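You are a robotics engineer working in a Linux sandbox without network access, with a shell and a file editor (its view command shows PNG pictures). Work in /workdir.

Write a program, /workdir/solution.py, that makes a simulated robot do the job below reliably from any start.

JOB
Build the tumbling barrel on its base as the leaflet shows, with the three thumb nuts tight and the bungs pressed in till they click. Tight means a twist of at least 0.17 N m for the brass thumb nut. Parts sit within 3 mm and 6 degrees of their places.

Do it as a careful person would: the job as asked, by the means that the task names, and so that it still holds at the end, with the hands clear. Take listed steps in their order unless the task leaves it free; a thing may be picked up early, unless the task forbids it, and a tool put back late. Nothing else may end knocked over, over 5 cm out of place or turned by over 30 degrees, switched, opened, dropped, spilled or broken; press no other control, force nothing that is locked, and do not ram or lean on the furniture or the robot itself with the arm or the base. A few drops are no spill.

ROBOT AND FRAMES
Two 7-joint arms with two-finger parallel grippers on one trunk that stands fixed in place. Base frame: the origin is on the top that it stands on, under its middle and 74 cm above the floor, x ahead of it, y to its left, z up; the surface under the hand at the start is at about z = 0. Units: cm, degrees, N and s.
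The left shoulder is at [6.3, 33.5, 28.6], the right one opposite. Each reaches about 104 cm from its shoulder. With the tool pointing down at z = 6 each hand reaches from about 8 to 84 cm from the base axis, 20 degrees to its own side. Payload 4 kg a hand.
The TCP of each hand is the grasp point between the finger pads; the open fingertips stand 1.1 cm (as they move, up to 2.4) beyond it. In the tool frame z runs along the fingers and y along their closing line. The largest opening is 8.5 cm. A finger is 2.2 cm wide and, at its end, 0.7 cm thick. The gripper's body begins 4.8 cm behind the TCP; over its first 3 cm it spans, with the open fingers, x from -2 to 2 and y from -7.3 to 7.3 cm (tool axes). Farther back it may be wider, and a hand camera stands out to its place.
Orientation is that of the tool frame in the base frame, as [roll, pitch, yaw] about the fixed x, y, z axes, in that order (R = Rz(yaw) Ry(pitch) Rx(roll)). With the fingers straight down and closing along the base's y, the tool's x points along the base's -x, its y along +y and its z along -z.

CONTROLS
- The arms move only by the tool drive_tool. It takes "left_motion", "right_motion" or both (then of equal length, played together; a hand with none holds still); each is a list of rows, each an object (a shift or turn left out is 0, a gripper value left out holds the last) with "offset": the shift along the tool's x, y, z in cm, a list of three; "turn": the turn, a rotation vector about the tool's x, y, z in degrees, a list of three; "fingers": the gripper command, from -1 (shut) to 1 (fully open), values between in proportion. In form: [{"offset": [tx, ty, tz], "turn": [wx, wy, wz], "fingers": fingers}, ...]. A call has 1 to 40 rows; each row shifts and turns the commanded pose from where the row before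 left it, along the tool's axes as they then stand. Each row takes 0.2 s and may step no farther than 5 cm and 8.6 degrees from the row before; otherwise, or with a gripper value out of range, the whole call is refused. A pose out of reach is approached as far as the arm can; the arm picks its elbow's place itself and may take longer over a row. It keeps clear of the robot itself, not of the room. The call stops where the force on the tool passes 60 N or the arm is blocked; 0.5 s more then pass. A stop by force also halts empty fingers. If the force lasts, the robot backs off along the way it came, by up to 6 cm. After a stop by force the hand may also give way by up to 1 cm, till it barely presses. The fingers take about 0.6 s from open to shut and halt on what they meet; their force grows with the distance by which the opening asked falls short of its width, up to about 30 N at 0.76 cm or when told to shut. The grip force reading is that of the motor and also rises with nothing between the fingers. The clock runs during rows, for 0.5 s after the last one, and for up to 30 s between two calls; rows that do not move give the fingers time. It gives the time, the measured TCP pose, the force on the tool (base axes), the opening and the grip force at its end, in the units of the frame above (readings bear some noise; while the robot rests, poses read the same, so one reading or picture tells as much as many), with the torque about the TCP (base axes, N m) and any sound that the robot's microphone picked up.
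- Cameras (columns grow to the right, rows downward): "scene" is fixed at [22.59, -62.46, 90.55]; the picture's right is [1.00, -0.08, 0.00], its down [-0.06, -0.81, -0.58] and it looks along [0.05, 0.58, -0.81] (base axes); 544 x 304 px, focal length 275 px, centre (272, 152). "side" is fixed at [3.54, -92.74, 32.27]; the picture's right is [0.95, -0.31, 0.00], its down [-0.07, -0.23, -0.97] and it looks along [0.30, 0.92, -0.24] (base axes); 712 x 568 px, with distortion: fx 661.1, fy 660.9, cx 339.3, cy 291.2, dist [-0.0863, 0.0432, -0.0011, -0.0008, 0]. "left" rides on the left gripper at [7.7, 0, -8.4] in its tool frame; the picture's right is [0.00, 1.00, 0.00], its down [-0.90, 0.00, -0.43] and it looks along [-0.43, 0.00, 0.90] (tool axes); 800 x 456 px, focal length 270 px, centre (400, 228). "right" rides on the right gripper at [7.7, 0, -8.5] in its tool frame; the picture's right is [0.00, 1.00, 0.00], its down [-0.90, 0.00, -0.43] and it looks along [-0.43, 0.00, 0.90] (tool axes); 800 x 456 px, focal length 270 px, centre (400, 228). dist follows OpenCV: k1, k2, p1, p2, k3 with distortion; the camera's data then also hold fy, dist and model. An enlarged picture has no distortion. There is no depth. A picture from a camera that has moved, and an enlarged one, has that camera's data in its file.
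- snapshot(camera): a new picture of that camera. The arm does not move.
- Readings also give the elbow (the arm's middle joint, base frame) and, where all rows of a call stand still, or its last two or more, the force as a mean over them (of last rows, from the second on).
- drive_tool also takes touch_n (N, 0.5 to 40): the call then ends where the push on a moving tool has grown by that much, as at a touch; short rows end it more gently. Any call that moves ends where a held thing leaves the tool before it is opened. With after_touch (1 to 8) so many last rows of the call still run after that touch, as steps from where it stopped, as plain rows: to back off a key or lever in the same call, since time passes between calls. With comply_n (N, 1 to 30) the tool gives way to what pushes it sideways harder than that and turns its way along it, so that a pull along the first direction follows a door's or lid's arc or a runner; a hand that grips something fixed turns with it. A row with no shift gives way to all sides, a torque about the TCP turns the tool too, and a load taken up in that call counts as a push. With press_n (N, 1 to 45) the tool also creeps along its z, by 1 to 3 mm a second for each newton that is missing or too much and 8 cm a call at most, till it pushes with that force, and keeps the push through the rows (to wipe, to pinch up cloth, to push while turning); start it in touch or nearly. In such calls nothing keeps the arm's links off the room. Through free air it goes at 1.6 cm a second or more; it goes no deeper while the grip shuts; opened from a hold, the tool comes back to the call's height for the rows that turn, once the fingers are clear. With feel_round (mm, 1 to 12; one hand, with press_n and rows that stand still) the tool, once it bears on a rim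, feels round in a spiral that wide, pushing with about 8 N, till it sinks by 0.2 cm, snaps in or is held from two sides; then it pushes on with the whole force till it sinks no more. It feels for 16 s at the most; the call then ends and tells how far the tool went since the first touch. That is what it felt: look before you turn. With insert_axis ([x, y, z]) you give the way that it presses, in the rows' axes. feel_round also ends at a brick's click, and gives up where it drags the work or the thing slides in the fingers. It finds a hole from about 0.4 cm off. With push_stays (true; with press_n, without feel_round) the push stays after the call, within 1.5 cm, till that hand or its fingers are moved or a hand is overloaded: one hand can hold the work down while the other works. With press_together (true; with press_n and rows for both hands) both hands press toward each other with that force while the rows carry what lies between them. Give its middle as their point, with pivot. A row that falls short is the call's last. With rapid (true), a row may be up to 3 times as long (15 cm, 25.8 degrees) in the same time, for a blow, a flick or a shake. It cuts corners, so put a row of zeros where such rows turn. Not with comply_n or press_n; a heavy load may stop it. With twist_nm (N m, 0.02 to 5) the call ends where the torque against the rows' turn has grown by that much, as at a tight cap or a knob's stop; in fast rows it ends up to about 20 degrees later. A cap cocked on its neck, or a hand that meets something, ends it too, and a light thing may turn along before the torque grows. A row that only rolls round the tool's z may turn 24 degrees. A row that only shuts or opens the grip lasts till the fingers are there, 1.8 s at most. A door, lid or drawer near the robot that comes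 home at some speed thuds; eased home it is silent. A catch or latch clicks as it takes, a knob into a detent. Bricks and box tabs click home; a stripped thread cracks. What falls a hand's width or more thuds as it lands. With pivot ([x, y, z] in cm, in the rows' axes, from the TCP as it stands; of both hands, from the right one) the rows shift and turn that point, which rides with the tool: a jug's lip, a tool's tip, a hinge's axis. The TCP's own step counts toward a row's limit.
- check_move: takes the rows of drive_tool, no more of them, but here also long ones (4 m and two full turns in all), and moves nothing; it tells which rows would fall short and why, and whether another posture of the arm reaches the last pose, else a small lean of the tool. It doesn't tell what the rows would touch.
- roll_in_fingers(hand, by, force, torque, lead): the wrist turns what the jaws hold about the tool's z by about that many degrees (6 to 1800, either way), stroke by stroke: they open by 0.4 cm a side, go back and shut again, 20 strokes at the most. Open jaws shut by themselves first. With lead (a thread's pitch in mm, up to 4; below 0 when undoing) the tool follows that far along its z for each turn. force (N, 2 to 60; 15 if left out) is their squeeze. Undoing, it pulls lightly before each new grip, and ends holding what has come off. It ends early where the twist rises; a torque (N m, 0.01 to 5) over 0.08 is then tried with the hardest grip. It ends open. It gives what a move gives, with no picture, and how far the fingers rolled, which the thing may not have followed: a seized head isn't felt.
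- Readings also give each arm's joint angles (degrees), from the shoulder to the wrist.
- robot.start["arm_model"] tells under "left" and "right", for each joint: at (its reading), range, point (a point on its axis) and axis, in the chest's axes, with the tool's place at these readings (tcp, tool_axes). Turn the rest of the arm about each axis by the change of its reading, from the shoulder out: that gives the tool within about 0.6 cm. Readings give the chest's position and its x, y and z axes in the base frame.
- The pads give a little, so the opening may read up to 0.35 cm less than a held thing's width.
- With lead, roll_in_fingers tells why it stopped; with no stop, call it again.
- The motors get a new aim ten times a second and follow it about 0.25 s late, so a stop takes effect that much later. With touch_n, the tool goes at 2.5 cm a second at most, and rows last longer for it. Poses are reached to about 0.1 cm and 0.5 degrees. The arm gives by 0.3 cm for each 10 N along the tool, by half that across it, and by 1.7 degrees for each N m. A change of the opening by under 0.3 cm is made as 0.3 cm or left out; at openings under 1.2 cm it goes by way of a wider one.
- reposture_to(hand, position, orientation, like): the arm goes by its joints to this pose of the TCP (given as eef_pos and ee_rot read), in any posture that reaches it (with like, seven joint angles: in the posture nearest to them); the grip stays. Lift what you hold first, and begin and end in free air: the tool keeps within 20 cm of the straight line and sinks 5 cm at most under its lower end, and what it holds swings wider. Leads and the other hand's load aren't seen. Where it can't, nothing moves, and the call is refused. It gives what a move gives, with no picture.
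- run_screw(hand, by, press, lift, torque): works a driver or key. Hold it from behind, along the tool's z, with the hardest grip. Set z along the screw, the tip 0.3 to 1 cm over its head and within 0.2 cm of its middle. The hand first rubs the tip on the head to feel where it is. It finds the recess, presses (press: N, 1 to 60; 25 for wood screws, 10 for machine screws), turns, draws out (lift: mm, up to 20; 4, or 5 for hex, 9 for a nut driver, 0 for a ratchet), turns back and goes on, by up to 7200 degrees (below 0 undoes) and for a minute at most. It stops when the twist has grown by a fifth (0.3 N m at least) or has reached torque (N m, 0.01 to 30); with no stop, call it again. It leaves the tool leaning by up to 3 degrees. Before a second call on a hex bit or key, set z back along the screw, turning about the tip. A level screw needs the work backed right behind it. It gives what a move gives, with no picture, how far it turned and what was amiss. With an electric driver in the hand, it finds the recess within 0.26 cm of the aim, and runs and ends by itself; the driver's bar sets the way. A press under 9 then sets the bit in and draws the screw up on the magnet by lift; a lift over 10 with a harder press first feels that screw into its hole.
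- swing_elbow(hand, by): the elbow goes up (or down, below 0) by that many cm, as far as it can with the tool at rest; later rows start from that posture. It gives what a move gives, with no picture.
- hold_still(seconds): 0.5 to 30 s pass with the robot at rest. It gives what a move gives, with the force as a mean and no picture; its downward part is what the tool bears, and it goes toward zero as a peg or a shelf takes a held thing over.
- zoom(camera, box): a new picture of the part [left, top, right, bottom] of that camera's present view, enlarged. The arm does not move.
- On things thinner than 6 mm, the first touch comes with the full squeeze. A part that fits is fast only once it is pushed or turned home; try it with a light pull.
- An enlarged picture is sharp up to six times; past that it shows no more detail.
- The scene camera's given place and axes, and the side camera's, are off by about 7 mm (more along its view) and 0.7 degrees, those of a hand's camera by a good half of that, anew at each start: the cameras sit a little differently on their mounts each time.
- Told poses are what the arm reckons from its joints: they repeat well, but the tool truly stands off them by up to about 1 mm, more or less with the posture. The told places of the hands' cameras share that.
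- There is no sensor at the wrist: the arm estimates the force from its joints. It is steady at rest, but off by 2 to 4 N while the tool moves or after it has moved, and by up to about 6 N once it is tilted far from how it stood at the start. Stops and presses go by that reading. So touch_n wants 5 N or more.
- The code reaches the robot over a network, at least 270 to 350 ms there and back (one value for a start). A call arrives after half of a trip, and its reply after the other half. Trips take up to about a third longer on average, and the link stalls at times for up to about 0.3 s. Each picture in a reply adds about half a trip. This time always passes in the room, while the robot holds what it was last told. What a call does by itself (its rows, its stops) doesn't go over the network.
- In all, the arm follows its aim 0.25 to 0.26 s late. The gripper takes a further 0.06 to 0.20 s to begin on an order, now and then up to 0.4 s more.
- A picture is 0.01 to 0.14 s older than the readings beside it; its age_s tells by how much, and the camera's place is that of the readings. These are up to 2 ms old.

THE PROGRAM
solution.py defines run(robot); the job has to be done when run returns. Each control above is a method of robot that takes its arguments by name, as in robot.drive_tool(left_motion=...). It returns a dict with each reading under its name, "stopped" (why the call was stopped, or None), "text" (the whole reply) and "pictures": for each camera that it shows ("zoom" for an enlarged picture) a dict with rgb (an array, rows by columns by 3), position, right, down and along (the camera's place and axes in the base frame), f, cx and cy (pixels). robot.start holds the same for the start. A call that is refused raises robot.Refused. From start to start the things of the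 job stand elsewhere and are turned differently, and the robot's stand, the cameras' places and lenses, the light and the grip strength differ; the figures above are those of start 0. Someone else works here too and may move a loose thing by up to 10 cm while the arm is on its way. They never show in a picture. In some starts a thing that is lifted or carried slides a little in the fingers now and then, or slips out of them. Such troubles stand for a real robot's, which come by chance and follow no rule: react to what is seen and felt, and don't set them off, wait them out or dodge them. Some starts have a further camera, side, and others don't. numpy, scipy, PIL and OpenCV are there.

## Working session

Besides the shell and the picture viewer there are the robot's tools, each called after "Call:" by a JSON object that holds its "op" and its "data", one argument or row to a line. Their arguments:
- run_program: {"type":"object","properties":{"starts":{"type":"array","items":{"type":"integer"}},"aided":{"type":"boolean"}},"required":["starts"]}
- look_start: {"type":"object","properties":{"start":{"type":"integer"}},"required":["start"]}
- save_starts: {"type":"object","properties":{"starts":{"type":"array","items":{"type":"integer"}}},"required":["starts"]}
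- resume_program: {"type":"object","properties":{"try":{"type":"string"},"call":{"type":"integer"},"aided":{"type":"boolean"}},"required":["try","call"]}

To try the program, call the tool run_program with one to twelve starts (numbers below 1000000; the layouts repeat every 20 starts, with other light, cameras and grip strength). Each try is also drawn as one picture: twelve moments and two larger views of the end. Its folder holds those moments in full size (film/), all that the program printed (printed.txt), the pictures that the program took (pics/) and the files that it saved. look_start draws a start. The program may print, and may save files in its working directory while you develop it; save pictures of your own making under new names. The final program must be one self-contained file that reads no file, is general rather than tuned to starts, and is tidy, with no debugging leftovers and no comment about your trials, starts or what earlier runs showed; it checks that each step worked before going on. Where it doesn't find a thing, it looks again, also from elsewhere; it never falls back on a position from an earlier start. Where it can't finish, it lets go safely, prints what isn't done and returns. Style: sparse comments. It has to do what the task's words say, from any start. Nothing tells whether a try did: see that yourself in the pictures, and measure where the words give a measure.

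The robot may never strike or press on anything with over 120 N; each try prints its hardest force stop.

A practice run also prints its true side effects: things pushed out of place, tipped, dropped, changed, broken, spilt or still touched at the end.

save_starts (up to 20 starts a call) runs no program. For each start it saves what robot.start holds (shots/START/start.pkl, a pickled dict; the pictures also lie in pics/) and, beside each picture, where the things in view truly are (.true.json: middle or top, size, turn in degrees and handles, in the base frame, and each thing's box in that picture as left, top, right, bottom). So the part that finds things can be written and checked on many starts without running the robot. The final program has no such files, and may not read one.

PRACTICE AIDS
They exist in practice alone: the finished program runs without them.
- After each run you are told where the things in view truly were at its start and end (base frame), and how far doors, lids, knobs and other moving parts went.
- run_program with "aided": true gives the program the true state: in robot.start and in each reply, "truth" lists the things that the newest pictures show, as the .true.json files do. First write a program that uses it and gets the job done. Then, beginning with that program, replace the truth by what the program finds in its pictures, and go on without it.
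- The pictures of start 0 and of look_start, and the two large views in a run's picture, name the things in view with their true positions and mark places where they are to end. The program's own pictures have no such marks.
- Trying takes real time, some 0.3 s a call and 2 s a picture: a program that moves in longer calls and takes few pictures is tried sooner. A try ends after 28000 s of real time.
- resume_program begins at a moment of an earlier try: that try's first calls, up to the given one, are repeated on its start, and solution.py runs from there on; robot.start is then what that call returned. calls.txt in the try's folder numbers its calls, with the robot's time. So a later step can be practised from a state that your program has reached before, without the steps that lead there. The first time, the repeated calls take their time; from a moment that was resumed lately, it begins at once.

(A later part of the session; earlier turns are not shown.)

```bash
cd /workdir && cat dev/src/e_job.py
```

```text
# ---------------------------------------------------------------- the job

CARRY = 17.8
PITCHES = (0, 10, -10, 15, -15, 20, -20, 25, -25, 30, -30)
STILL = (0.35, 0.35, 0.03, 0.3, 0.3, 1.5)
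SNUG = (0.5, 0.5, 0.4, 3, 3, 6)
NUDGES = [(0, 0), (0, 0), (0.12, 0), (-0.12, 0), (0, 0.12), (0, -0.12), (0.25, 0), (-0.25, 0)]


# The way of a fingertip that tips a stave up against a stop at x = 0.
TIPPING = [(-11.3, 0, 0.15), (-9.9, 0, 0.15)] + [apply(shift(-0.4 * unit(a)[1]) @ ry(a), [-9.75, 0, 0]) + [0, 0, 0.15 * unit(a)[0]] for a in range(0, 91, 5)]


def behind(point, way, yaw, pitch):
    """The pose at which the shut fingers' tip, about to push along way, is at a point."""
    T = down(heading(way) + yaw, pitch)
    points = apply(T, hand_points(0.0))
    tips = points[points[:, 2] < points[:, 2].min() + 0.5]
    front = tips.mean(0) + way * ((tips - tips.mean(0)) @ way).max()
    return shift(*(point - front)[:2], max(point[2], 0.12) - tips[:, 2].min()) @ T


def circle(point, radius):
    return np.array([point + radius * unit(angle) for angle in range(0, 360, 30)])


class Job:
    def __init__(self, robot):
        self.arms = [Arm(robot, 'right'), Arm(robot, 'left')]
        self.arm, self.able = self.arms[0], []
        self.fixed = [Thing(COLUMN, raised(shift(*point), 0)) for point in (UP, *(arm.shoulder for arm in self.arms))]
        self.built, self.loose, self.failed, self.offset = [], [], [], np.zeros(2)

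    @property
    def things(self):
        return self.fixed + self.built + self.loose

    def missing(self, kind):
        return sum(len(places) for other, places in STEPS if other is kind) - sum(thing.kind is kind for thing in self.things)

    def filled(self, kind, place):
        return any(part.kind is kind and apart(part.T, self.base.T @ place) < 1 for part in self.built)

    # ------------------------------------------------------------ moving

    def clearance(self, points, skip=None):
        return min(thing.distance(points) for thing in self.things if thing is not skip)

    def cost(self, arm, T, opening, part=None, lift=0.0, least=0.05, limit=np.inf):
        """How awkward and how tight it is to bring the hand down to T from lift above it; infinite over the limit."""
        points = apply(T, hand_points(opening))
        if points[:, 2].min() < 0.03:
            return np.inf
        strain = max(arm.strain(T), arm.strain(shift(z=lift) @ T))
        if strain >= limit or part and part.distance(points) < 0.03:
            return np.inf
        clear = self.clearance(points, part)
        tried = sum(np.linalg.norm((T - other) * [3, 3, 3, 1]) < 1 for other in self.failed)
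        return strain + 2 * max(0, 1.2 - clear) + 3 * tried if clear > least else np.inf

    def route(self, T, opening=0.0):
        """The lowest of the roomiest ways to above T, or None."""
        arm = self.arm
        points, cramped = hand_points(max(arm.opening, opening)), arm.strain(arm.aim) == np.inf
        load = apply(arm.load.T, arm.load.kind.edges[::3, :3]) if arm.load else points[:0]
        spare = {thing: thing.distance(apply(raised(arm.aim, 30), np.r_[points, load])) - 0.1 for thing in self.things}
        least, best = 0.1, None
        for height, bulge in product(np.arange(min(arm.aim[2, 3], T[2, 3], 46), 48, 2), (0, -7, 7, -14, -24)):
            way = arm.way(T, height, bulge)
            easy = [arm.strain(P) < np.inf for P in way[1:]]
            if all(easy) or cramped and easy[-1] and easy == sorted(easy):
                path = np.array([np.r_[apply(P, points), apply(P, load) - 1.2 * UP] for P in way])
                path = np.linspace(path[:-1], path[1:], 3).reshape(-1, 3)
                room = path[:, 2].min()
                for thing in self.things:
                    if room > least and (distance := thing.distance(path)) <= spare[thing]:
                        room = min(room, distance)
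                if room > 1.8:
                    return way
                if room > least:
                    least, best = 0.7 if room < 0.7 else 1.8, way
        return best

    def move(self, T, opening=None):
        """Takes the hand to T; with a load, it stays above T at the height of the way."""
        way = self.route(T, opening or 0.0)
        if not way:
            raise Setback('there is no clear way')
        self.arm.go(*way, way[-1] if self.arm.load else T, opening=opening)

    def rise(self):
        """Straight up and out of the work; there the arm may untwist."""
        arm = self.arm
        if arm.aim[2, 3] < 20:
            arm.drive([shift(z=2) @ arm.aim], step=1)
            arm.drive([raised(arm.aim, 22)])
        if arm.twisted() and not arm.load:
            arm.drive([raised(arm.aim, max(arm.aim[2, 3], 27))])
            arm.reposture()

    def park(self):
        self.move(self.arm.home)
        if self.arm.twisted():
            self.arm.reposture()

    def use(self, arm):
        if arm is not self.arm:
            self.park()
            self.arm = arm

    # ------------------------------------------------------------ finding things

    def survey(self, reach):
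        for self.arm in self.arms:
            self.arm.go(raised(self.arm.aim, max(self.arm.aim[2, 3], 32)))
        self.park()
        views = []
        for arm in self.arms:
            self.use(arm)
            for azimuth in np.array([-35, 0, 40]) * np.sign(arm.shoulder[1]):
                self.move(shift(*(arm.shoulder + reach * unit(azimuth) + 13 * UP)) @ down(azimuth / 2, 8), 0.0)
                self.rise()
                views.append(arm.picture())
            met, base = next(sweep(BASE_TOPS, views, range(0, 120, 4)))
            also, rack = next(sweep(RACK_TOPS, views, range(0, 360, 3)))
            if met > 0.4 and also > 0.2:
                break
        else:
            raise Setback('the base and the rack are not to be seen')
        self.base = Thing(BASE, max((base @ rz(angle) for angle in BASE.turns), key=lambda T: T[:, 1] @ rack[:, 1]))
        self.built = [self.base]
        self.furnish(rack)
        self.able = [arm for arm in self.arms if apart(self.base.T, shift(*arm.shoulder)) < 74 and self.calibrate(arm)]
        self.furnish(self.measure_rack())
        guesses = [(shift(y=y) @ self.leaflet.T, (2, 3, 0.05, 0.2, 0.5, 5), 0) for y in (-4, 0, 4)]
        self.leaflet.T, _ = best_fit(LEAFLET, guesses, views, [], placed(self.leaflet.T[:3, 3], self.station))
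        for view in views:
            if view.arm in self.able:
                self.notice(view)

    def furnish(self, rack):
        self.rack, self.station = Thing(RACK, rack), rack @ shift(y=-18)
        self.leaflet = Thing(LEAFLET, self.station @ shift(15.5, 1) @ rx(90))
        self.fixed[3:] = [self.rack, self.leaflet, Thing(STRIP, self.station), Thing(WALL, self.station),
                          *(Thing(NEXT_BENCH, self.station @ shift(y=y)) for y in (80, -100))]
        self.loose = [Thing(kind, rack @ T) for kind, T in STOCK]

    def calibrate(self, arm):
        self.use(arm)
        radial, views = self.base.T[:3, 3] - arm.shoulder, []
        azimuth, radius = heading(radial), norm(radial[:2])
        above = shift(*(self.base.T[:3, 3] + 22 * UP + (np.clip(radius, 33, 60) - radius) * unit(azimuth)))
        rim = np.r_[circle(self.base.at(0), 10.5), circle(self.base.at(0), 12)]
        for wrist, aside in ((90, 6), (0, -9), (0, 9), (-90, -6), (-45, 0), (45, 0)):
            with suppress(Setback):
                self.move(above @ down(azimuth + wrist) @ shift(y=aside), WIDE)
                views.append(arm.picture(rim))
            if len(views) >= 4 and calibrate(arm, views, self.base, self.fixed + self.loose):
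                arm.wood = np.median(np.concatenate([view.hues_at(rim[view.shows(rim, self.things)]) for view in views]), 0)
                return True
        return False

    def measure_rack(self):
        views, stocked = [], Thing(STOCKED, self.rack.T)
        for view in islice(self.look_round(apply(self.rack.T, [0, 7, 11]), stocked.corners(), 14), 5):
            views.append(view)
            if len(views) > 1:
                T, share = fit(stocked, views, (2, 2, 0.05, 0.1, 0.1, 4), pivot=stocked.T @ shift(y=7))
                if share > 0.45:
                    return T
        raise Setback('the rack is not to be made out')

    def look_round(self, point, frame, distance):
        """Views of a point from ever new sides, the easiest first; frame is what they are to show."""
        stands, sides = [], []
        for arm, yaw, pitch, more in product(self.able, range(0, 360, 30), (0, -20, 20, -40, 40), (0, 7, 14)):
            T = shift(*point) @ down(yaw, pitch) @ shift(z=-distance - more)
            stands.append((arm.strain(T) + abs(pitch) / 12 + more / 4 + 5 * (arm is not self.arm), arm, T))
        for cost, arm, T in sorted(stands, key=lambda stand: stand[0]):
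            eye = (T @ MOUNT)[:3, 3]
            side = (eye - point) / norm(eye - point)
            if (cost < np.inf and all(side @ other < 0.9 for other in sides) and self.cost(arm, T, WIDE, least=2) < np.inf
                    and not any(thing.hides(eye, np.array([point]))[0] for thing in self.things if thing.distance([point]) > 0)):
                with suppress(Setback):
                    self.use(arm)
                    self.move(T, WIDE)
                    sides.append(side)
                    yield arm.picture(frame)

    def sightings(self, kind, view):
        """Where patches of a kind's colour and size lie on the bench or on the barrel."""
        others, points = [thing for thing in self.things if thing in self.built or thing.kind not in (PLATE, NUT, BUNG)], []
        for pixel, area in view.patches(kind):
            point = view.cast(pixel, 11.8 + kind.height / 2)
            if len(self.built) < 14 or norm((point - self.base.at())[:2]) > 9.7:
                point = view.cast(pixel, 0.2 + kind.height / 2)
            seen, on_bench = apply(inverse(view.camera), point), apply(inverse(self.station), point)[:2]
            area *= seen[2] ** 3 / norm(seen) / view.f ** 2 / (np.pi * kind.radius ** 2)
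            if (0.3 < area < 1.8 and np.all((on_bench > BENCH[0]) & (on_bench < BENCH[1]))
                    and view.shows(point[None], [thing for thing in others if thing.kind not in (RACK, BASE)])[0]):
                points.append(point)
        return points

    def notice(self, view, known=None):
        """Brings the list of the coloured parts up to date."""
        for kind in (PLATE, NUT, BUNG):
            points = self.sightings(kind, view)
            for part in [part for part in self.loose if part.kind is kind and part is not known]:
                others = [thing for thing in self.things if thing.kind is not kind]
                if all(norm(point - part.at()) > kind.radius for point in points) and view.shows(part.corners()[::9], others).all():
                    self.loose.remove(part)
            for point in points:
                if all(norm(part.at() - point) > 1.6 * kind.radius for part in self.things if part.kind is kind):
                    self.loose.append(Thing(kind, shift(*(point - (0.2 + kind.height / 2) * UP))))

    def plausible(self, part, views):
        """Whether a part at this pose is clear of the bench and the known things, and shows its colour."""
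        middle = part.kind.height / 2 * UP
        core = apply(part.T, np.concatenate([middle + (part.kind.corners - middle) * [0.9, 0.9, z] for z in (0.15, 0.5)]))
        # The flanks of upright metal mirror the bench.
        face = apply(part.T, part.kind.corners * [0.9, 0.9, 0] + 2 * middle) if part.kind.hues is GREY and lean(part.T) < 30 else core
        tinted = np.concatenate([view.tinted(part.kind, face[view.shows(face, self.things)]) for view in views])
        return (tinted.sum() > (0.15 if part.kind is NUT else 0.4) * len(tinted) + 3 and part.corners()[:, 2].min() > -0.5
                and not any(thing.holds(core).mean() > 0.2 for thing in self.things))

    def likeliest(self, kind, found, views):
        """The best poses that a search finds in the views."""
        for view in views:
            view.sound(self.things)
        poses = (T for _, T in sorted(found, key=lambda find: -find[0]))
        return list(islice((T for T in poses if self.plausible(Thing(kind, T), views)), 6))

    def suspects(self, kind, views, near):
        """Long parts that the views seem to show, the likeliest first: lying, standing, or slid into a holder or a seat."""
        upright = [self.rack.T @ T for other, T in STOCK if other is kind]
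        upright += [self.base.T @ T for other, places in STEPS if other is kind for T in places]
        upright += standing(kind, views, near) if kind.hues is GREY else []
        guesses = [(T, SNUG, 0) for T in self.likeliest(kind, pick_out(kind, views, near), views)]
        guesses += [(T, STILL, 0) for T in upright if self.plausible(Thing(kind, T), views)]
        found = []
        for T, share in ranked_fits(kind, guesses, views, self.things):
            if share > 0.4 and self.missing(kind) > 0 and all(norm(Thing(kind, T).at() - part.at()) > 2 for part in found):
                found.append(Thing(kind, T))
                self.loose.append(found[-1])
                yield found[-1]

    def search(self, kind, point):
        """Looks round a point for parts that aren't accounted for, and gives those it finds."""
        known, views = list(self.loose), []
        for view in islice(self.look_round(point, np.r_[circle(point * [1, 1, 0], 17), [point]], 20), 4):
            views.append(view)
            self.notice(view)
            if not kind.long and any(part.kind is kind and part not in known for part in self.loose):
                break
        new = [part for part in self.loose if part.kind is kind and part not in known]
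        for part in islice(self.suspects(kind, views, point), 2) if kind.long and len(views) > 1 else new:
            if part in self.loose and self.examine(part):
                yield part

    def comb(self, kind, point):
        """Searches ever farther from a point while parts of a kind are missing."""
        cells = [apply(self.station, [x, y, 4]) for x, y in product((-24, 0, 24), (-48, -24, 0, 22, 40))]
        for cell in [point, *sorted(cells, key=lambda cell: norm(cell - point))]:
            if self.missing(kind) > 0:
                yield from self.search(kind, cell)

    def examine(self, part):
        """Finds how a loose part lies from close views; False if it isn't there."""
        kind, views = part.kind, []
        self.loose.remove(part)
        around = np.r_[part.corners(), circle(part.at(), kind.radius + 2)]
        top = np.r_[part.at()[:2], around[:, 2].max() - 1]
        for view in islice(self.look_round(top, around, 8 + max(kind.radius, kind.height / 2)), 4):
            views.append(view)
            for guesses in self.guesses(part, views) if len(views) > 1 else ():
                T, share = best_fit(kind, guesses, views, self.things)
< truncated lines 279-508 >
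...------------------------------------ pushing parts

    def slides(self, part, moves):
        """How many of the moves a part can follow on the bench before it runs into something."""
        body = apply(part.T, part.kind.edges[::2, :3]) + 0.2 * UP
        spare = {thing: min(thing.distance(body), 0) - 0.1 for thing in self.things if thing is not part}
        for count, move in enumerate(moves):
            if apply(move, part.at())[0] < min(12, part.at()[0] - 0.5) or any(thing.distance(apply(move, body)) < spare[thing] for thing in spare):
                return count
        return len(moves)

    def easiest_path(self, part, paths, opening):
        """The arm and the path, of those on which the hand would move a part, that are least awkward; or None."""
        loose, self.loose, best, plan = self.loose, [other for other in self.loose if other is not part], np.inf, None
        for (rank, path), arm in product(enumerate(paths), self.able):
            worst, extra = 0, 3 * rank / len(paths) + 3 * (arm is not self.arm)
            for T in path[::-1]:
                if worst + extra < best:
                    worst = max(worst, self.cost(arm, T, opening, limit=best - extra))
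            if worst + extra < best:
                best, plan = worst + extra, (arm, path)
        self.loose = loose
        return plan

    def push(self, part, arm, path, opening, grip=None):
        """Brings the hand down beside a part and leads it along a path until something is in the way."""
        self.use(arm)
        self.failed.append(path[0])
        self.move(shift(z=part.corners()[:, 2].max() + 2) @ path[0], opening)
        part.doubted = True
        if not arm.drive(path[:1], step=0.5, touch_n=8):
            raise Setback('the fingers met something')
        if grip:
            arm.grip(grip)
        arm.drive(path[1:], step=0.5, touch_n=12)

    def shove(self, part):
        """Pushes a part along one of its axes, as far as it goes and away from the base."""
        kind, shoves = part.kind, []
        for axis in [UP, -UP, *(unit(90 + angle) for angle in {(spin + yaw) % 360 for spin in kind.turns for yaw in kind.holds})]:
            axis = part.T[:3, :3] @ axis
            if abs(axis[2]) < 0.6:
                way, rear = unit(heading(axis)), part.at() + axis * ((part.corners() - part.at()) @ axis).min()
                for run in range(self.slides(part, [shift(*step * way) for step in range(1, 11)]), 1, -2):
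                    shoves.append((run + norm((part.at() + run * way - self.base.at())[:2]), run, way, rear))
        for _, run, way, rear in sorted(shoves, key=lambda shove: -shove[0]):
            starts = (behind(rear - 0.5 * way - depth * UP, way, yaw, pitch)
                      for depth, pitch, yaw in product((0.45, 0.1), (0, 20, -20, 35, -35), range(0, 360, 45)))
            paths = [[shift(*step * way) @ T for step in np.linspace(0, run + 0.5, run + 1)]
                     for T in starts if part.distance(apply(T, hand_points(0.0))) > 0.1]
            if plan := self.easiest_path(part, paths, 0.0):
                arm, path = plan
                self.push(part, arm, path, 0.0)
                part.T = shift(*max(0, (arm.T - path[0])[:3, 3] @ way - 0.5) * way) @ part.T
                arm.drive([shift(*-0.4 * way) @ arm.aim])
                self.rise()
                return True
        return False

    def stops(self):
        """Frames along the low edges that a part can be pushed against; x points into the edge."""
        for thing in self.things:
            if thing.kind in (RACK, STRIP, BASE):
                outline = thing.kind.solids[0].outline
                for a, b in zip(outline, np.roll(outline, -1, 0)):
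                    for point in np.linspace(a, b, int(norm(b - a) / 2) + 3)[1:-1]:
                        yield thing.T @ shift(*point) @ rz(heading(b - a) + 90)

    def tip_up(self, part):
        """Slides a prone stave end-on to a stop and tips it up there with a fingertip."""
        if not part.is_prone():
            return False
        middle, length, drags = part.at() * [1, 1, 0], heading(part.T[:, 2]), []
        for stop in self.stops():
            way, swing = apply(stop, [-5.6, 0, 0]) - middle, wrap(2 * (heading(stop[:, 0]) - length)) / 2
            drags.append((norm(way) + abs(swing) / 10, way, swing, stop))
        for size, way, swing, stop in sorted(drags, key=lambda drag: drag[0]):
            moves = [shift(*(middle + share * way)) @ rz(share * swing) @ shift(*-middle) for share in np.linspace(0, 1, int(size) + 2)]
            if self.slides(part, moves) < len(moves):
                continue
            cages = [raised(shift(*part.at(station)), 0.12 + abs(pitch) / 80) @ down(length + yaw, pitch) @ shift(z=-tip(6.6))
                     for station, pitch, yaw in product((0.5, 0.25, 0.75), (0, 20, -20), (0, 180))]
            tips = [behind(0 * UP, unit(0), yaw, pitch) for pitch, yaw in product((0, 15, -15), (0, 180))]
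            drag = self.easiest_path(part, [[move @ T for move in moves] for T in cages], 7.8)
            if arc := drag and self.easiest_path(part, [[stop @ shift(*point) @ T for point in TIPPING] for T in tips], 0.0):
                self.push(part, *drag, 7.8, 6.6)
                self.arm.grip(7.8)
                self.rise()
                part.T = moves[-1] @ part.T
                self.push(part, arc[0], arc[1][:2], 0.0)
                self.arm.drive(arc[1][2:], step=0.6)
                part.T = stop @ shift(-0.4) @ rz(90)
                self.rise()
                return True
        return False

    # ------------------------------------------------------------ mounting parts

    def fit_load(self, view, *spreads):
        """Finds how the part lies in the fingers: as before, or slid down, or swung too."""
        arm, size = self.arm, self.arm.load.kind.height / 10
        pivot = placed(apply(view.tool, UP), rz(heading(view.tool[:3, 1]) - 90))
        guesses = [(view.tool @ T, (0.1 * size, 0.06, 0.1 * size, 0.3, 0.7, 0.3), 0) for T in arm.holds]
        corners, last = arm.held(view).corners(), view.tool @ arm.holds[-1]
        if not arm.load.kind.long or view.shows(corners[corners[:, 2] < corners[:, 2].min() + 1], self.things).any():
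            guesses += [(shift(z=-1.2 * size ** 0.5) @ last, (0.1 * size, 0.06, 1.3 * size ** 0.5, 0.3, 0.7, 0.3), 0.05),
                        (shift(z=-0.4) @ last, (0.25 * size, 0.06, 1.3 * size ** 0.5, 0.3, 6 / size ** 0.5, 0.3), 0.2)]
        T, share = best_fit(arm.load.kind, guesses + [(last, spread, 0.12) for spread in spreads], [view], self.things, pivot)
        if share > 0.4:
            arm.load.T = inverse(view.tool) @ T
            if all(np.linalg.norm((arm.load.T - other) * [5, 5, 5, 1]) > 0.3 for other in arm.holds):
                arm.holds[1:] = [arm.load.T]

    def follow_base(self, view, others=(), reach=0):
        """Keeps track of the base, which stands loose, by itself or by the plate on it."""
        anchor = next((part for part in self.built if part.kind is PLATE), self.base)
        others, self.base.doubted = [*(thing for thing in self.things if thing is not anchor), *others], False
        if len(view.outline(anchor, others)[0]) < 50:
            return
        guesses = [(anchor.T, (0.25, 0.25, 0.02, 0.05, 0.05, 0.5), 0)]
        guesses += [(shift(x, y) @ anchor.T, (1.5, 1.5, 0.02, 0.05, 0.05, 8 + reach), 0.12)
                    for x, y in product(range(-reach, reach + 1, 3), repeat=2)]
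        T, share = best_fit(anchor.kind, guesses, [view], others)
        if share > 0.45:
            change = raised(shift(*T[:3, 3]) @ rz(heading(T[:, 0])), anchor.T[2, 3]) @ inverse(anchor.T)
            for part in self.built:
                part.T = change @ part.T
        self.base.doubted = 0 < share < 0.35

    def watch(self, place):
        """Looks at the held part and its place. Returns the view and the pose that the part is to reach."""
        arm, kind = self.arm, self.arm.load.kind
        view = arm.picture(np.r_[arm.held().corners(), circle((self.base.T @ place)[:3, 3], 5)])
        self.fit_load(view)
        if kind is not PLATE:
            self.follow_base(view, [arm.held(view)])
        goal = self.base.T @ place
        rod, others = Thing(ROD, raised(goal, 0)), [arm.held(view), *self.built[1:]]
        if kind in (TUBE, NUT) and view.shows(circle(rod.at(1), 0.3), others).all():
            T, share = fit(rod, [view], (0.25, 0.25, 0.01, 0.01, 0.01, 0.1), others)
            if share > 0.5:
                self.offset = T[:2, 3] - rod.T[:2, 3]
        return view, shift(*self.offset) @ goal

    def insert(self, place):
        arm, kind = self.arm, self.arm.load.kind
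        cost, angle = self.easiest_turn(arm, kind, inverse(arm.holds[0]), self.base.T @ place)
        if cost == np.inf or abs(arm.opening - kind.width) > 0.3 or kind in (NUT, BUNG) and lean(arm.load.T) < 170:
            return self.put_down(self.spots(arm.held(), self.base.T @ place))
        place = place @ rz(angle)
        goal = self.base.T @ place
        self.failed.append(goal @ inverse(arm.holds[0]))
        aside = shift(*(0.8 * (kind in (VANE, STAVE)) * unit(heading(goal[:3, 3] - self.base.T[:3, 3]))))
        self.move(aside @ shift(z=kind.entry + 3) @ goal @ inverse(arm.load.T))
        view, goal = self.watch(place)
        if self.base.doubted and kind is not PLATE:
            arm.go(raised(arm.aim, max(arm.aim[2, 3], 30)))
            self.follow_base(arm.picture(), [arm.held()], 12)
            raise Setback('the base has moved')
        if arm.held(view).T[2, 3] > goal[2, 3] + kind.entry + 6:
            arm.step(aside @ shift(z=kind.entry + 3) @ goal @ inverse(arm.load.T), view, touch_n=10)
            view, goal = self.watch(place)
        for nudge in NUDGES:
            for _ in range(3):
                free = arm.step(shift(z=kind.entry + 0.6) @ goal @ inverse(arm.load.T), view, touch_n=10)
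                view, goal = self.watch(place)
                if free and abs(arm.held(view).T[2, 3] - goal[2, 3] - kind.entry - 0.6) < 0.4:
                    break
            T = shift(*(arm.T[:3, :2] @ nudge)[:2], -0.6) @ goal @ inverse(arm.load.T)
            if arm.step(T, view, touch_n=6 if kind in (NUT, BUNG) else 10):
                arm.drive([shift(z=-3) @ arm.aim], step=0.3, touch_n=8)
            if self.fasten(place) if kind in (NUT, BUNG) else self.settle(place):
                return self.check(kind, place)
            view, goal = self.watch(place)
        raise Setback('it does not go in')

    def settle(self, place):
        """Lets go of a part that bears on its seat; one that sticks on the way there is worked home first."""
        arm, kind = self.arm, self.arm.load.kind
        for radius in (0.1, 0.2, 0.2, None):
            view, goal = self.watch(place)
            short = arm.held(view).T[2, 3] - goal[2, 3]
            if short < (0.55 if kind is not PLATE else 0.25 if radius != 0.1 else -1):
                return self.let_go()
            if short > kind.entry - 0.3 or not radius:
                return None
            arm.wiggle(radius)

    def fasten(self, place):
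        """Presses in the bung or screws on the nut that bears on its place."""
        arm, goal = self.arm, self.base.T @ place
        if arm.load.kind is BUNG:
            arm.feel_in(25)
            return ('snap' in arm.reply.get('heard', '') or arm.held().T[2, 3] < goal[2, 3] + 0.15) and self.let_go()
        arm.feel_in(8)
        start, arm.load = shift(*arm.held().T[:3, 3]) @ down(heading(arm.aim[:, 0])), None
        self.offset = np.clip(start[:2, 3] - goal[:2, 3], -0.5, 0.5)
        for angle in (300, 900, 900, 900, 900):
            if arm.roll(angle) and arm.roll(60):
                return True
            arm.go(*arm.way(raised(start, min(arm.T[2, 3], goal[2, 3] + NUT.grasp(0, 0)[2, 3] + 0.45)), 0))
        arm.dropped = Thing(NUT, goal)
        raise Setback('it does not get tight')

    def check(self, kind, place):
        """Looks at a part that was let go at its place."""
        arm, part = self.arm, Thing(kind, self.base.T @ place)
        arm.drive([shift(z=2) @ arm.aim], step=1)
        arm.drive([shift(z=kind.height - kind.level) @ arm.aim], step=3)
        view = arm.picture(np.r_[part.corners(), circle(part.at(0), 5)])
        if kind is not PLATE:
            self.follow_base(view, [part])
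        goal = part.T = shift(*self.offset) @ self.base.T @ place
        tilt = kind.height / 8
        part.T, share = fit(part, [view], (0.2, 0.2, 0.05, tilt, tilt, 1), self.things, goal)
        self.rise()
        self.loose.append(part)
        if not (share > 0.5 and part.is_at(goal) or self.examine(part) and part.is_at(goal)):
            self.arm.dropped = None if part in self.loose else part
            raise Setback('it does not sit in its place')
        self.loose.remove(part)
        self.built.append(part)
        if kind is PLATE:
            self.base.T = raised(part.T @ inverse(place), 0)

    def mount(self, kind, place):
        self.failed, tries = [], 0
        for _ in range(24):
            try:
                tries, self.offset = tries + 1 if self.arm.load else 0, np.zeros(2)
                if not self.arm.load:
                    self.fetch(kind, place)
                elif tries > 3 or self.arm.load.kind is not kind:
                    self.put_down(self.spots(self.arm.held()))
                else:
                    self.insert(place)
            except Setback as setback:
                print(f'{kind.name}: {setback}')
                with suppress(Setback):
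                    self.rise()
            if self.filled(kind, place):
                return
        raise Trouble(f'a {kind.name} could not be mounted')

    def build(self):
        for reach in (40, 50, 34):
            try:
                self.survey(reach)
                break
            except Setback as setback:
                print(setback)
                self.built, self.able = [], []
        else:
            raise Trouble('the work is not to be found')
        for kind, places in STEPS:
            for place in places:
                self.mount(kind, place)

    def withdraw(self):
        if self.arm.load:
            with suppress(Setback):
                self.put_down(self.spots(self.arm.held()))
        if self.arm.load:
            with suppress(Setback):
                self.arm.drive([raised(self.arm.aim, 0)], step=0.5, touch_n=6)
                self.let_go()
        with suppress(Setback):
            self.rise()
            self.park()


def run(robot):
    job = Job(robot)
    try:
        job.build()
    except (Trouble, robot.Refused) as trouble:
        print(f'Stopped: {trouble}.')
    job.withdraw()
    undone = [kind.name for kind, places in STEPS for place in places if not job.filled(kind, place)]
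    print(f'Not mounted: {", ".join(undone)}.' if undone else 'The barrel is built.')
```

```bash
cd /workdir && sed -n 275,512p dev/src/e_job.py
```

```text
        for view in islice(self.look_round(top, around, 8 + max(kind.radius, kind.height / 2)), 4):
            views.append(view)
            for guesses in self.guesses(part, views) if len(views) > 1 else ():
                T, share = best_fit(kind, guesses, views, self.things)
                if share > 0.6 - 0.03 * len(views) and self.plausible(Thing(kind, T), views):
                    part.T, part.doubted = T, False
                    part.square_up()
                    self.loose.append(part)
                    self.notice(self.arm.picture(), part)
                    return True
        return False

    def guesses(self, part, views):
        """Lists of poses that a part may have, the likelier list first."""
        kind, half, same = part.kind, shift(z=-part.kind.height / 2), [(part.T, SNUG, 0.02)]
        if kind.long:
            yield same + [(T @ rz(yaw), (1.2, 1.2, 0.5, 6, 6, 15), 0.05)
                          for T, yaw in product((part.T, shift(z=-part.corners()[:, 2].min()) @ part.T), kind.yaws)]
            return
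        point = crossing(kind, views, part.at())
        if point is None:
            return
        if kind is PLATE:
            yield same + [(shift(*point[:2]) @ rz(yaw), (1.5, 1.5, 0.05, 0.3, 0.3, 12), 0) for yaw in range(0, 120, 20)]
            poses = self.likeliest(kind, scatter(kind, [point], views), views)
            yield [(T @ rz(yaw), (0.7, 0.7, 0.7, 5, 5, 22), 0) for T, yaw in product(poses, (0, 40, 80))]
            return
        yield same + [(shift(*point) @ rx(flip) @ half, (0.45, 0.45, 0.5, tilt, tilt, 0.1), tilt / 400)
                      for flip, tilt in product((0, 180), (0.2, 22))]
        yield [(shift(*point) @ turn(tilt * unit(side)) @ half, (0.35, 0.35, 0.35, 14, 14, 0.1), 0)
               for tilt, side in product((20, 40, 62, 90, 112, 158), range(0, 360, 30))]

    def parts(self, kind, goal):
        """Loose parts of a kind, each known to be there: one that fell, then the listed ones, then any on the bench."""
        dropped, self.arm.dropped = self.arm.dropped, None
        if dropped:
            yield from (part for part in self.comb(dropped.kind, np.r_[dropped.at()[:2], 4]) if part.kind is kind)

        def urgency(part):
            plan = self.plan(part, goal)
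            return not part.doubted, not plan, plan and round(lean(plan[1]))

        for part in sorted((part for part in self.loose if part.kind is kind), key=urgency):
            if part in self.loose:
                if kind.long and not part.doubted or self.examine(part):
                    yield part
                else:
                    yield from self.comb(kind, part.at())
        yield from self.comb(kind, self.base.at())

    # ------------------------------------------------------------ taking parts

    def easiest_turn(self, arm, kind, G, goal, part=None):
        """The cost and the angle of the turn about the goal that best suits a hand at the pose G on the part."""
        best, seat = (np.inf, 0), apply(goal, [1.4 * UP])
        for angle in kind.turns:
            T = goal @ rz(angle) @ G
            extra = (kind is NUT) * abs(arm.polar(T)[3] - 80) / 20
            extra += 1.5 * any(other.hides((T @ MOUNT)[:3, 3], seat)[0] for other in self.built[1:] if kind is not PLATE)
            best = min(best, (extra + self.cost(arm, T, kind.width + 0.6, part, CARRY - goal[2, 3], limit=best[0] - extra), angle))
        return best

    def plan(self, part, goal):
        """The easiest way to take an upright part to the goal: arm, its pose on the part, width and opening, or None."""
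        kind, best, plan = part.kind, np.inf if lean(part.T) < 8 else 0, None
        for pitch, arm, yaw in product((0,) if kind in (NUT, BUNG) else PITCHES, self.able, kind.yaws):
            cost, G = abs(pitch) / 5 + 3.5 * (arm is not self.arm), kind.grasp(yaw, pitch)
            if cost < best:
                pick, angle = min((self.cost(arm, part.T @ rz(a) @ G, kind.width + 1.5, part, CARRY), a) for a in kind.turns)
                if cost + pick < best and (total := cost + pick + self.easiest_turn(arm, kind, G, goal, part)[0]) < best:
                    best, plan = total, (arm, rz(angle) @ G, kind.width, kind.width + 1.5)
        return plan

    def take(self, part, arm, G, width, opening, lift=2.5):
        """Grips a part with the hand at the pose G on it, and lifts it a little."""
        self.use(arm)
        self.failed.append(part.T @ G)
        part.doubted, tips = True, (part.T @ G @ shift(z=TIP))[2, 3]
        self.move(shift(z=part.corners()[:, 2].max() + 2.5 - tips) @ part.T @ G, opening)
        free = True
        for left in range(3, -1, -1):
            view = arm.picture(part.corners())
            guesses = [(part.T, STILL, 0), (part.T, (0.3, 0.3, 0.03, 5, 5, 1.5), 0.2)]
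            T, share = best_fit(part.kind, guesses, [view], [thing for thing in self.things if thing is not part], shift(*part.T[:3, 3]))
            if share < 0.33:
                raise Setback('it has moved')
            part.T = T
            miss = inverse(view.tool) @ T @ G
            if norm(miss[:3, 3]) < (0.12 if free and left else 0.3):
                break
            if not (free and left):
                raise Setback('the fingers met something')
            free = arm.step(T @ G, view, touch_n=10)
        arm.grip(0.0)
        if not (BUNG.width if part.kind is BUNG else width) - 0.3 < arm.opening < width + 0.3:
            arm.grip(opening)
            raise Setback('the grip failed')
        self.loose.remove(part)
        arm.holds = [shift(x=miss[0, 3], z=miss[2, 3]) @ inverse(part.kind.righted(G, width))]
        arm.load, start = Thing(part.kind, arm.holds[0]), arm.aim
        if lift and not arm.drive([shift(z=lift) @ start], step=0.5, touch_n=12 + np.clip(arm.force[2], 0, 20)):
            arm.drive([start], step=0.5, touch_n=20)
            self.loose.append(self.let_go())
            raise Setback('it is stuck')
        self.failed.pop()

    def fetch(self, kind, place):
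        """Takes a part so that it can go to its place, or brings one a step nearer to that."""
        goal, stuck = self.base.T @ place, None
        for part in self.parts(kind, goal):
            if part.is_at(goal) and kind not in (NUT, BUNG):
                self.loose.remove(part)
                return self.built.append(part)
            if plan := self.plan(part, goal):
                if kind in (NUT, BUNG) and apart(part.T, goal) < 0.7:
                    self.take(part, *plan, lift=0)
                    return self.fasten(place) and self.check(kind, place)
                return self.take(part, *plan)
            if self.restage(part, goal) or self.tip_up(part):
                return None
            stuck = stuck or part
            if norm((part.at() - self.base.at())[:2]) < 13:
                break
        if not stuck:
            raise Trouble(f'no {kind.name} is to be found')
        near = sorted((part for part in self.loose if part is not stuck), key=lambda part: norm(part.at(0.2) - stuck.at()) - part.kind.radius)
        if not (any(self.restage(part) for part in self.blockers(stuck, goal, near)) or self.shove(stuck)
                or any(self.restage(part) for part in near[:2] if stuck.distance(part.corners()) < 3)):
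            raise Trouble(f'no {kind.name} is within reach')

    def blockers(self, stuck, goal, near):
        """The fewest of its loose neighbours that have to go before a part can be pinched."""
        loose, spots = self.loose, self.spots(stuck, goal)
        for count in (1, 2, 3, 5):
            self.loose = near[count:] + [stuck]
            plan, self.loose = self.regrip(stuck, spots), loose
            if plan:
                points = apply(stuck.T @ plan[1], hand_points(plan[3]))
                return sorted(near[:count], key=lambda part: part.distance(points))
        return []

    def spots(self, part, goal=None):
        """Free places on the bench, the handiest first, from which the part could go to the goal, or else out of the way."""
        kind, found, spots = part.kind, [], []
        for x, y in product(range(-28, 30, 4), range(-50, 40, 4)):
            T = self.station @ shift(x, y)
            area = np.concatenate([circle(T[:3, 3], r) for r in np.linspace(0, kind.radius + 1.5 + kind.height / 5, 4)])
            strain = min(arm.strain(T @ kind.grasp(heading(T[:3, 3] - arm.shoulder), 0)) + 3 * (arm is not self.arm) for arm in self.able)
            if strain < np.inf and T[0, 3] > 14 and self.clearance(area, part) > 2 and (goal is not None or apart(T, part.T) > 18):
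                found.append((strain + apart(T, part.T) / 15, T))
        for _, T in sorted(found, key=lambda spot: spot[0]):
            if len(spots) < 7 and all(apart(T, other) > 7 for other in spots) and (goal is None or self.plan(Thing(kind, T), goal)):
                spots.append(T)
        return spots

    def landings(self, arm, part, G, width, rest, spots, limit=np.inf):
        """The cost and the pose of each way, the easiest first, to put a part down in the attitude rest."""
        goals = [(rank / 5 + arm.strain(spot @ rz(yaw) @ rest @ G), spot @ rz(yaw) @ rest)
                 for (rank, spot), yaw in product(enumerate(spots), range(0, 360, 30))]
        for cost, goal in sorted(goals, key=lambda goal: goal[0]):
            T = shift(z=0.4) @ goal
            if (cost < limit and self.cost(arm, T @ G, min(width + 0.8, WIDE), None if arm.load else Thing(part.kind, T), 10) < cost + 3
                    and self.clearance(apply(goal, part.kind.corners), part) > 1):
                yield cost, goal

    def pinches(self, part):
        """Ways to pinch a part as it lies and to turn it about the fingers' closing line, the plainest first: cost, the
        hand's pose at the part's axis, the width, how far the fingers right the part, its attitude when it is put down."""
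        kind, up, found = part.kind, part.T[2, :3], []
        for (yaw, width), spin, angle in product(kind.holds.items(), kind.turns, range(0, 360, 15)):
            R = rz(spin + yaw) @ ry(angle)
            slant, axis = 90 - np.degrees(np.arccos(np.clip(R[:3, 1] @ up, -1, 1))), np.cross(up, R[:3, 1])
            across = shift(x=(width < 1) * (kind.radius - 0.9) * np.clip(2 * up[0], -1, 1))
            for give in (0, 0.6 * slant, slant) if width < 1 and 12 < abs(slant) < 62 else (0,):
                F = across @ turn(give * axis / max(norm(axis), 1e-9)) @ R
                pitch = 180 - lean(part.T @ F)
                if pitch < 62 and abs(slant - give) < 30:
                    cost = (pitch / 29) ** 2 + abs(slant - give) / 6 + abs(give) / 15 + 1.5 * (width > 3.5)
                    found += [(cost + more, F, width, abs(give), rest) for more, rest in kind.rests(R)]
        return sorted(found, key=lambda pinch: pinch[0])

    def regrip(self, part, spots):
        """The easiest way to take a part to one of the spots: arm, its pose on the part, width and opening, or None."""
        kind, best, plan = part.kind, np.inf, None
        for (cost, F, width, give, rest), arm, station in product(self.pinches(part), self.able, kind.stations):
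            cost += 3 * (arm is not self.arm)
            if cost >= best:
                continue
            F = part.T @ shift(z=station) @ F
            for depth in (1.2, 0.8, 0.55, 0.33, 0.18, 0.0)[:3 if part.is_prone() else 6]:
                T = shift(z=abs(F[2, 2]) + 0.8 * abs(F[2, 0]) - depth) @ F @ shift(z=1 - tip(width))
                opening = min(round(width + 1.1 + max(depth, 0.8) * give / 22, 1), WIDE)
                pick = cost + 1.2 - depth + 6 * (depth < 0.3 and kind not in (VANE, STAVE)) + self.cost(arm, T, opening, part, 12, limit=best - cost)
                if pick < best:
                    G = inverse(part.T) @ T
                    for more, _ in islice(self.landings(arm, part, kind.righted(G, width), width, rest, spots, best - pick), 1):
                        best, plan = pick + more, (arm, G, width, opening)
                    break
        return plan

    def restage(self, part, goal=None):
        """Puts a part where it can be taken anew: upright if that can be done in one go, else on its side."""
        spots = self.spots(part, goal)
        if plan := self.regrip(part, spots):
            self.take(part, *plan)
            self.put_down(spots)
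        return plan

    def put_down(self, spots):
        arm, G = self.arm, inverse(self.arm.holds[0])
        for _, rest in sorted(arm.load.kind.rests(G), key=lambda rest: rest[0]):
            for _, goal in islice(self.landings(arm, arm.load, G, arm.opening, rest, spots), 12):
                if self.route(shift(z=2) @ goal @ G):
                    self.failed.append(shift(z=0.4) @ goal @ G)
                    self.move(shift(z=2) @ goal @ G)
                    self.failed.pop()
                    for height in (0.8, -0.5):
                        view = arm.picture(arm.held().corners())
                        self.fit_load(view, (1.2, 0.06, 1.2, 0.3, 12, 0.3))
                        free = arm.step(shift(z=height) @ goal @ inverse(arm.load.T), view, touch_n=6)
                    if free:
                        arm.drive([shift(z=-3) @ arm.aim], step=0.3, touch_n=6)
                    self.loose.append(self.let_go())
                    return self.rise()
        raise Setback('there is no room to put it down')

    def let_go(self):
        arm = self.arm
        part, arm.load = arm.held(), None
        arm.grip(min(arm.opening + 0.7, WIDE))
        part.doubted = True
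        return part

    # ------------------------------------------------------------ pushing parts

    def slides(self, part, moves):
        """How many of the moves a part can follow on the bench before it runs into something."""
        body = apply(part.T, part.kind.edges[::2, :3]) + 0.2 * UP
```

```bash
cd /workdir && cat dev/src/a_math.py dev/src/b_arm.py
```

```text
"""Builds the tumbling barrel on its base. Units: cm, degrees, N."""
from contextlib import suppress
from functools import cached_property, lru_cache
from itertools import combinations, islice, product

import cv2
import numpy as np
from scipy.ndimage import gaussian_filter1d
from scipy.optimize import least_squares
from scipy.spatial.transform import Rotation

UP = np.array([0.0, 0.0, 1.0])


class Trouble(Exception):
    """The job can't go on."""


class Setback(Exception):
    """A step went wrong and may be tried again."""


# ---------------------------------------------------------------- poses (4 x 4)

def shift(x=0.0, y=0.0, z=0.0):
    T = np.eye(4)
    T[:3, 3] = x, y, z
    return T


def turn(vector):
    T = np.eye(4)
    T[:3, :3] = cv2.Rodrigues(np.radians(np.asarray(vector, float)))[0]
    return T


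def rx(angle):
    return turn([angle, 0, 0])


def ry(angle):
    return turn([0, angle, 0])


def rz(angle):
    return turn([0, 0, angle])


def many(shifts, turns):
    poses = np.tile(np.eye(4), (len(shifts), 1, 1))
    poses[:, :3, 3], poses[:, :3, :3] = shifts, Rotation.from_rotvec(np.radians(turns)).as_matrix()
    return poses


def inverse(T):
    return np.linalg.inv(T)


def apply(T, points):
    return np.asarray(points) @ T[:3, :3].T + T[:3, 3]


def rotation(T):
    return np.degrees(Rotation.from_matrix(T[:3, :3]).as_rotvec())


def placed(point, T):
    T = T.copy()
    T[:3, 3] = point
    return T


def raised(T, z):
    return placed([T[0, 3], T[1, 3], z], T)


def wrap(angle):
    return (angle + 180) % 360 - 180


def unit(angle):
    return np.array([np.cos(np.radians(angle)), np.sin(np.radians(angle)), 0.0])


def heading(vector):
    return np.degrees(np.arctan2(vector[1], vector[0]))


def norm(vector):
    return np.linalg.norm(vector, axis=-1)


def apart(A, B):
    return norm(A[:2, 3] - B[:2, 3])


def lean(T):
    return np.degrees(np.arccos(np.clip(T[2, 2], -1, 1)))


def along(axis):
    """A turn that takes z to the axis and leaves y level."""
    return rz(heading(axis)) @ ry(np.degrees(np.arccos(np.clip(axis[2] / norm(axis), -1, 1))))


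def down(yaw, pitch=0.0):
    """Fingers down, the camera's side toward yaw; pitch swings the fingers to that side."""
    return rz(yaw) @ rx(180) @ ry(pitch)


# ---------------------------------------------------------------- arms

MOUNT = shift(7.70, 0, -8.485) @ rz(90) @ rx(-25.5)
FOCAL, CENTRE = 270.5, np.array([400.0, 228.0])
TIP = 2.43
WIDE = 8.5


def tip(opening):
    """How far the fingertips stand beyond the TCP."""
    return min(TIP, (5.68 ** 2 - (opening / 2 - 0.55) ** 2) ** 0.5 - 3.2)


class Arm:
    def __init__(self, robot, name):
        self.robot, self.name = robot, name
        self.error, self.wood, self.load, self.holds, self.dropped = np.eye(4), None, None, [], None
        self.read_model(robot.start['arm_model'][name], np.array(robot.start['chest position']))
        self.read(robot.start)
        self.aim, self.first_view = self.T, View(self, robot.start['pictures'][name])
        outward = 55 * np.sign(self.shoulder[1])
        self.home = shift(*(self.shoulder + 44 * unit(outward) + 7 * UP)) @ down(outward)

    def read_model(self, model, chest):
        """Straightens the told arm to get its shoulder, link lengths and joint senses."""
        T, axes, points = np.eye(4), [], []
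        for axis, point, angle in zip(np.array(model['axis']), np.array(model['point']), model['at']):
            axes.append(T[:3, :3] @ axis)
            points.append(apply(T, point) + chest)
            T = T @ shift(*point) @ turn(-angle * axis / norm(axis)) @ shift(*-point)
        self.sense = np.sign([axis[1 if i % 2 else 2] for i, axis in enumerate(axes)])
        self.flange = np.eye(4)
        self.flange[:3, :3] = np.round(T[:3, :3] @ np.array(model['tool_axes']).T)
        self.shoulder = np.array([points[0][0], points[0][1], points[1][2]])
        self.links = np.diff([points[1][2], points[3][2], points[5][2], (apply(T, model['tcp']) + chest)[2]])
        self.limit = np.array(model['range'])[:, 1]

    def joints(self, T):
        """Joint angles for a tool pose with the elbow up, or None."""
        upper, fore, hand = self.links
        wrist = T[:3, 3] - hand * T[:3, 2] - self.shoulder
        span = norm(wrist)
        bend = (span ** 2 - upper ** 2 - fore ** 2) / (2 * upper * fore)
        if abs(bend) >= 1:
            return None
        q1, q4 = heading(wrist), np.degrees(np.arccos(bend))
        q2 = np.degrees(np.arccos(wrist[2] / span) - np.arccos((span ** 2 + upper ** 2 - fore ** 2) / (2 * span * upper)))
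        rest = (rz(q1) @ ry(q2 + q4)).T @ T @ self.flange.T
        q5, q6 = heading(rest[:, 2]), lean(rest)
        q7 = heading(((rz(q5) @ ry(q6)).T @ rest)[:, 0])
        return np.array([q1, q2, 0, q4, q5, q6, q7]) * self.sense

    def strain(self, T):
        """How awkward a tool pose is; infinite out of reach or with the wrist at the other arm."""
        q = self.joints(T)
        if q is None or min(q[3], abs(q[5])) < 12 or np.any(abs(q[:6]) > self.limit[:6] - [30, 5, 0, 2.5, 65, 4]):
            return np.inf
        if norm((T[:3, 3] - self.links[2] * T[:3, 2] - self.shoulder * [1, -1, 1])[:2]) < 14:
            return np.inf
        return ((max(0, abs(q[6]) - 80) / 40) ** 2 + max(0, q[3] - 137) / 4 + (max(0, 50 - q[3]) / 12) ** 2
                + (q[4] / 70) ** 2 + max(0, 25 - abs(q[5])) / 6)

    def read(self, reply):
        self.reply = reply
        self.T = shift(*reply[self.name + '_eef_pos'])
        self.T[:3, :3] = Rotation.from_euler('xyz', reply[self.name + '_ee_rot'], degrees=True).as_matrix()
        self.q = np.array(reply[self.name + '_joint angles'])
        self.opening, self.force = reply[self.name + '_opening'], np.array(reply[self.name + '_ft_force'])

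    def drive(self, way, opening=None, step=4.8, **options):
        """Leads the commanded pose through the poses of way; False if it was stopped."""
        rows, last, free = [], self.aim, True
        for T in way:
            move = inverse(last) @ T
            count = int(max(1, np.ceil(norm(move[:3, 3]) / step), np.ceil(norm(rotation(move)) / 8.4)))
            spin = rotation(move) / count
            rows += [{'offset': (turn(-i * spin)[:3, :3] @ move[:3, 3] / count).tolist(), 'turn': spin.tolist()}
                     for i in range(count)]
            last = T
        if opening is not None:
            rows[0]['fingers'] = float(np.clip(opening / 4.26 - 1, -1, 1))
        while rows and free:
            self.read(self.robot.drive_tool(**{self.name + '_motion': rows[:40]}, **options))
            rows, free = rows[40:], not self.reply['stopped'] and 'out of reach' not in self.reply['text']
        if 'as far along as the tool got' in self.reply['text']:
            self.aim = raised(last, self.T[2, 3])
        else:
            self.aim = last if free else self.T
        self.feel_load()
        return free

    def feel_load(self):
        if self.load and ('left the tool' in self.reply['text'] or self.opening < 0.25):
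            self.dropped, self.load = self.held(), None
            raise Setback('it slipped out of the fingers')

    def held(self, view=None):
        """The load in the base frame, now or when the view was taken."""
        return Thing(self.load.kind, (view.tool if view else self.T) @ self.load.T)

    def arrived(self, T, within=0.22):
        miss = inverse(self.T) @ T
        return norm(miss[:3, 3]) < within and norm(rotation(miss)) < 4 * within

    def go(self, *way, **options):
        """A move through free air."""
        free = self.drive(way, **options)
        if free and not self.arrived(way[-1]):
            self.aim = self.T
            free = self.drive(way[-1:]) and self.arrived(way[-1], 0.6)
        if not free:
            raise Setback('the arm was held up')

    def step(self, T, view, **options):
        """From where the view was taken to T: up before sideways, sideways before down."""
        T = T @ inverse(view.tool) @ self.aim
        corner = raised(T, self.aim[2, 3]) if T[2, 3] < self.aim[2, 3] else raised(self.aim, T[2, 3])
        return self.drive([corner, T], step=0.5, **options)

    def grip(self, opening):
        self.drive([self.aim], opening=opening)

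    def wiggle(self, radius):
        """Presses down while the hand goes round in a small circle."""
        middle = self.aim
        self.drive([shift(*(radius * unit(angle))) @ middle for angle in range(0, 720, 45)] + [middle],
                   press_n=12, insert_axis=(-middle[2, :3]).tolist())
        self.aim = raised(middle, self.T[2, 3])

    def feel_in(self, force):
        self.drive([self.aim] * 8, press_n=force, feel_round=3)
        self.aim = self.T

    def roll(self, angle):
        """Screws on the nut between the fingers; True once it is tight."""
        self.read(self.robot.roll_in_fingers(hand=self.name, by=angle, force=15, torque=0.25, lead=1.0))
        self.aim = self.T
        if self.opening < 1:
            self.dropped = Thing(NUT, self.T)
            raise Setback('it fell off the rod')
        return 'rose to the torque' in self.reply['text']

    def polar(self, T):
        """Azimuth and radius round the shoulder, height, wrist turn and lean of a tool pose."""
        radial = T[:3, 3] - self.shoulder
        local = rz(-heading(radial)) @ placed([0, 0, 0], T)
        axis = np.cross(-UP, local[:3, 2])
        tilt = axis / max(norm(axis), 1e-9) * (180 - lean(local))
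        return np.r_[heading(radial), norm(radial[:2]), T[2, 3], heading((turn(-tilt) @ local)[:, 0]), tilt]

    def way(self, T, height, bulge=0):
        """From above the hand to above T, round the shoulder and without winding the wrist past its end."""
        first, last = (self.polar(raised(end, max(height, end[2, 3]))) for end in (self.aim, T))
        wound = -self.q[6] * self.sense[6]
        first[3] = wound + wrap(first[3] - wound)
        change = last - first
        count = int(max(norm([np.radians(change[0]) * max(first[1], last[1]), abs(change[1]) + 3 * abs(bulge), change[2]]) / 4.5,
                        norm([abs(change[0] + change[3]), *change[4:]]) / 7.8)) + 2
        steps = np.linspace(first, last, count)
        steps[:, 1] += bulge * np.sin(np.linspace(0, np.pi, count))
        return [raised(shift(*(self.shoulder + radius * unit(azimuth))), z) @ rz(azimuth) @ turn(tilt) @ down(wrist)
                for azimuth, radius, z, wrist, *tilt in steps]

    def twisted(self):
        q = self.joints(self.T)
        return q is not None and max(abs(wrap(self.q - q))[[0, 2, 6]]) > 40

    def reposture(self):
        T = self.aim
        with suppress(self.robot.Refused):
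            self.read(self.robot.reposture_to(
                hand=self.name, position=T[:3, 3].tolist(), like=self.joints(self.T).tolist(),
                orientation=Rotation.from_matrix(T[:3, :3]).as_euler('xyz', degrees=True).tolist()))
        self.aim = T if self.arrived(T) else self.T

    def picture(self, points=None):
        """The whole view, or one enlarged to show the points."""
        if points is None:
            return View(self, self.robot.snapshot(camera=self.name)['pictures'][self.name])
        seen = apply(inverse(self.T @ MOUNT @ self.error), points)
        pixels = np.clip(CENTRE + FOCAL * seen[:, :2] / np.maximum(seen[:, 2:], 1e-3), 0, 2 * CENTRE)
        half = CENTRE * np.clip(np.max((np.ptp(pixels, axis=0) / 2 + 10) / CENTRE), 1 / 5, 1)
        middle = np.clip((pixels.min(0) + pixels.max(0)) / 2, half, 2 * CENTRE - half)
        box = np.clip(np.r_[middle - half, middle + half], 0, np.r_[2 * CENTRE, 2 * CENTRE])
        return View(self, self.robot.zoom(camera=self.name, box=box.tolist())['pictures']['zoom'])
```

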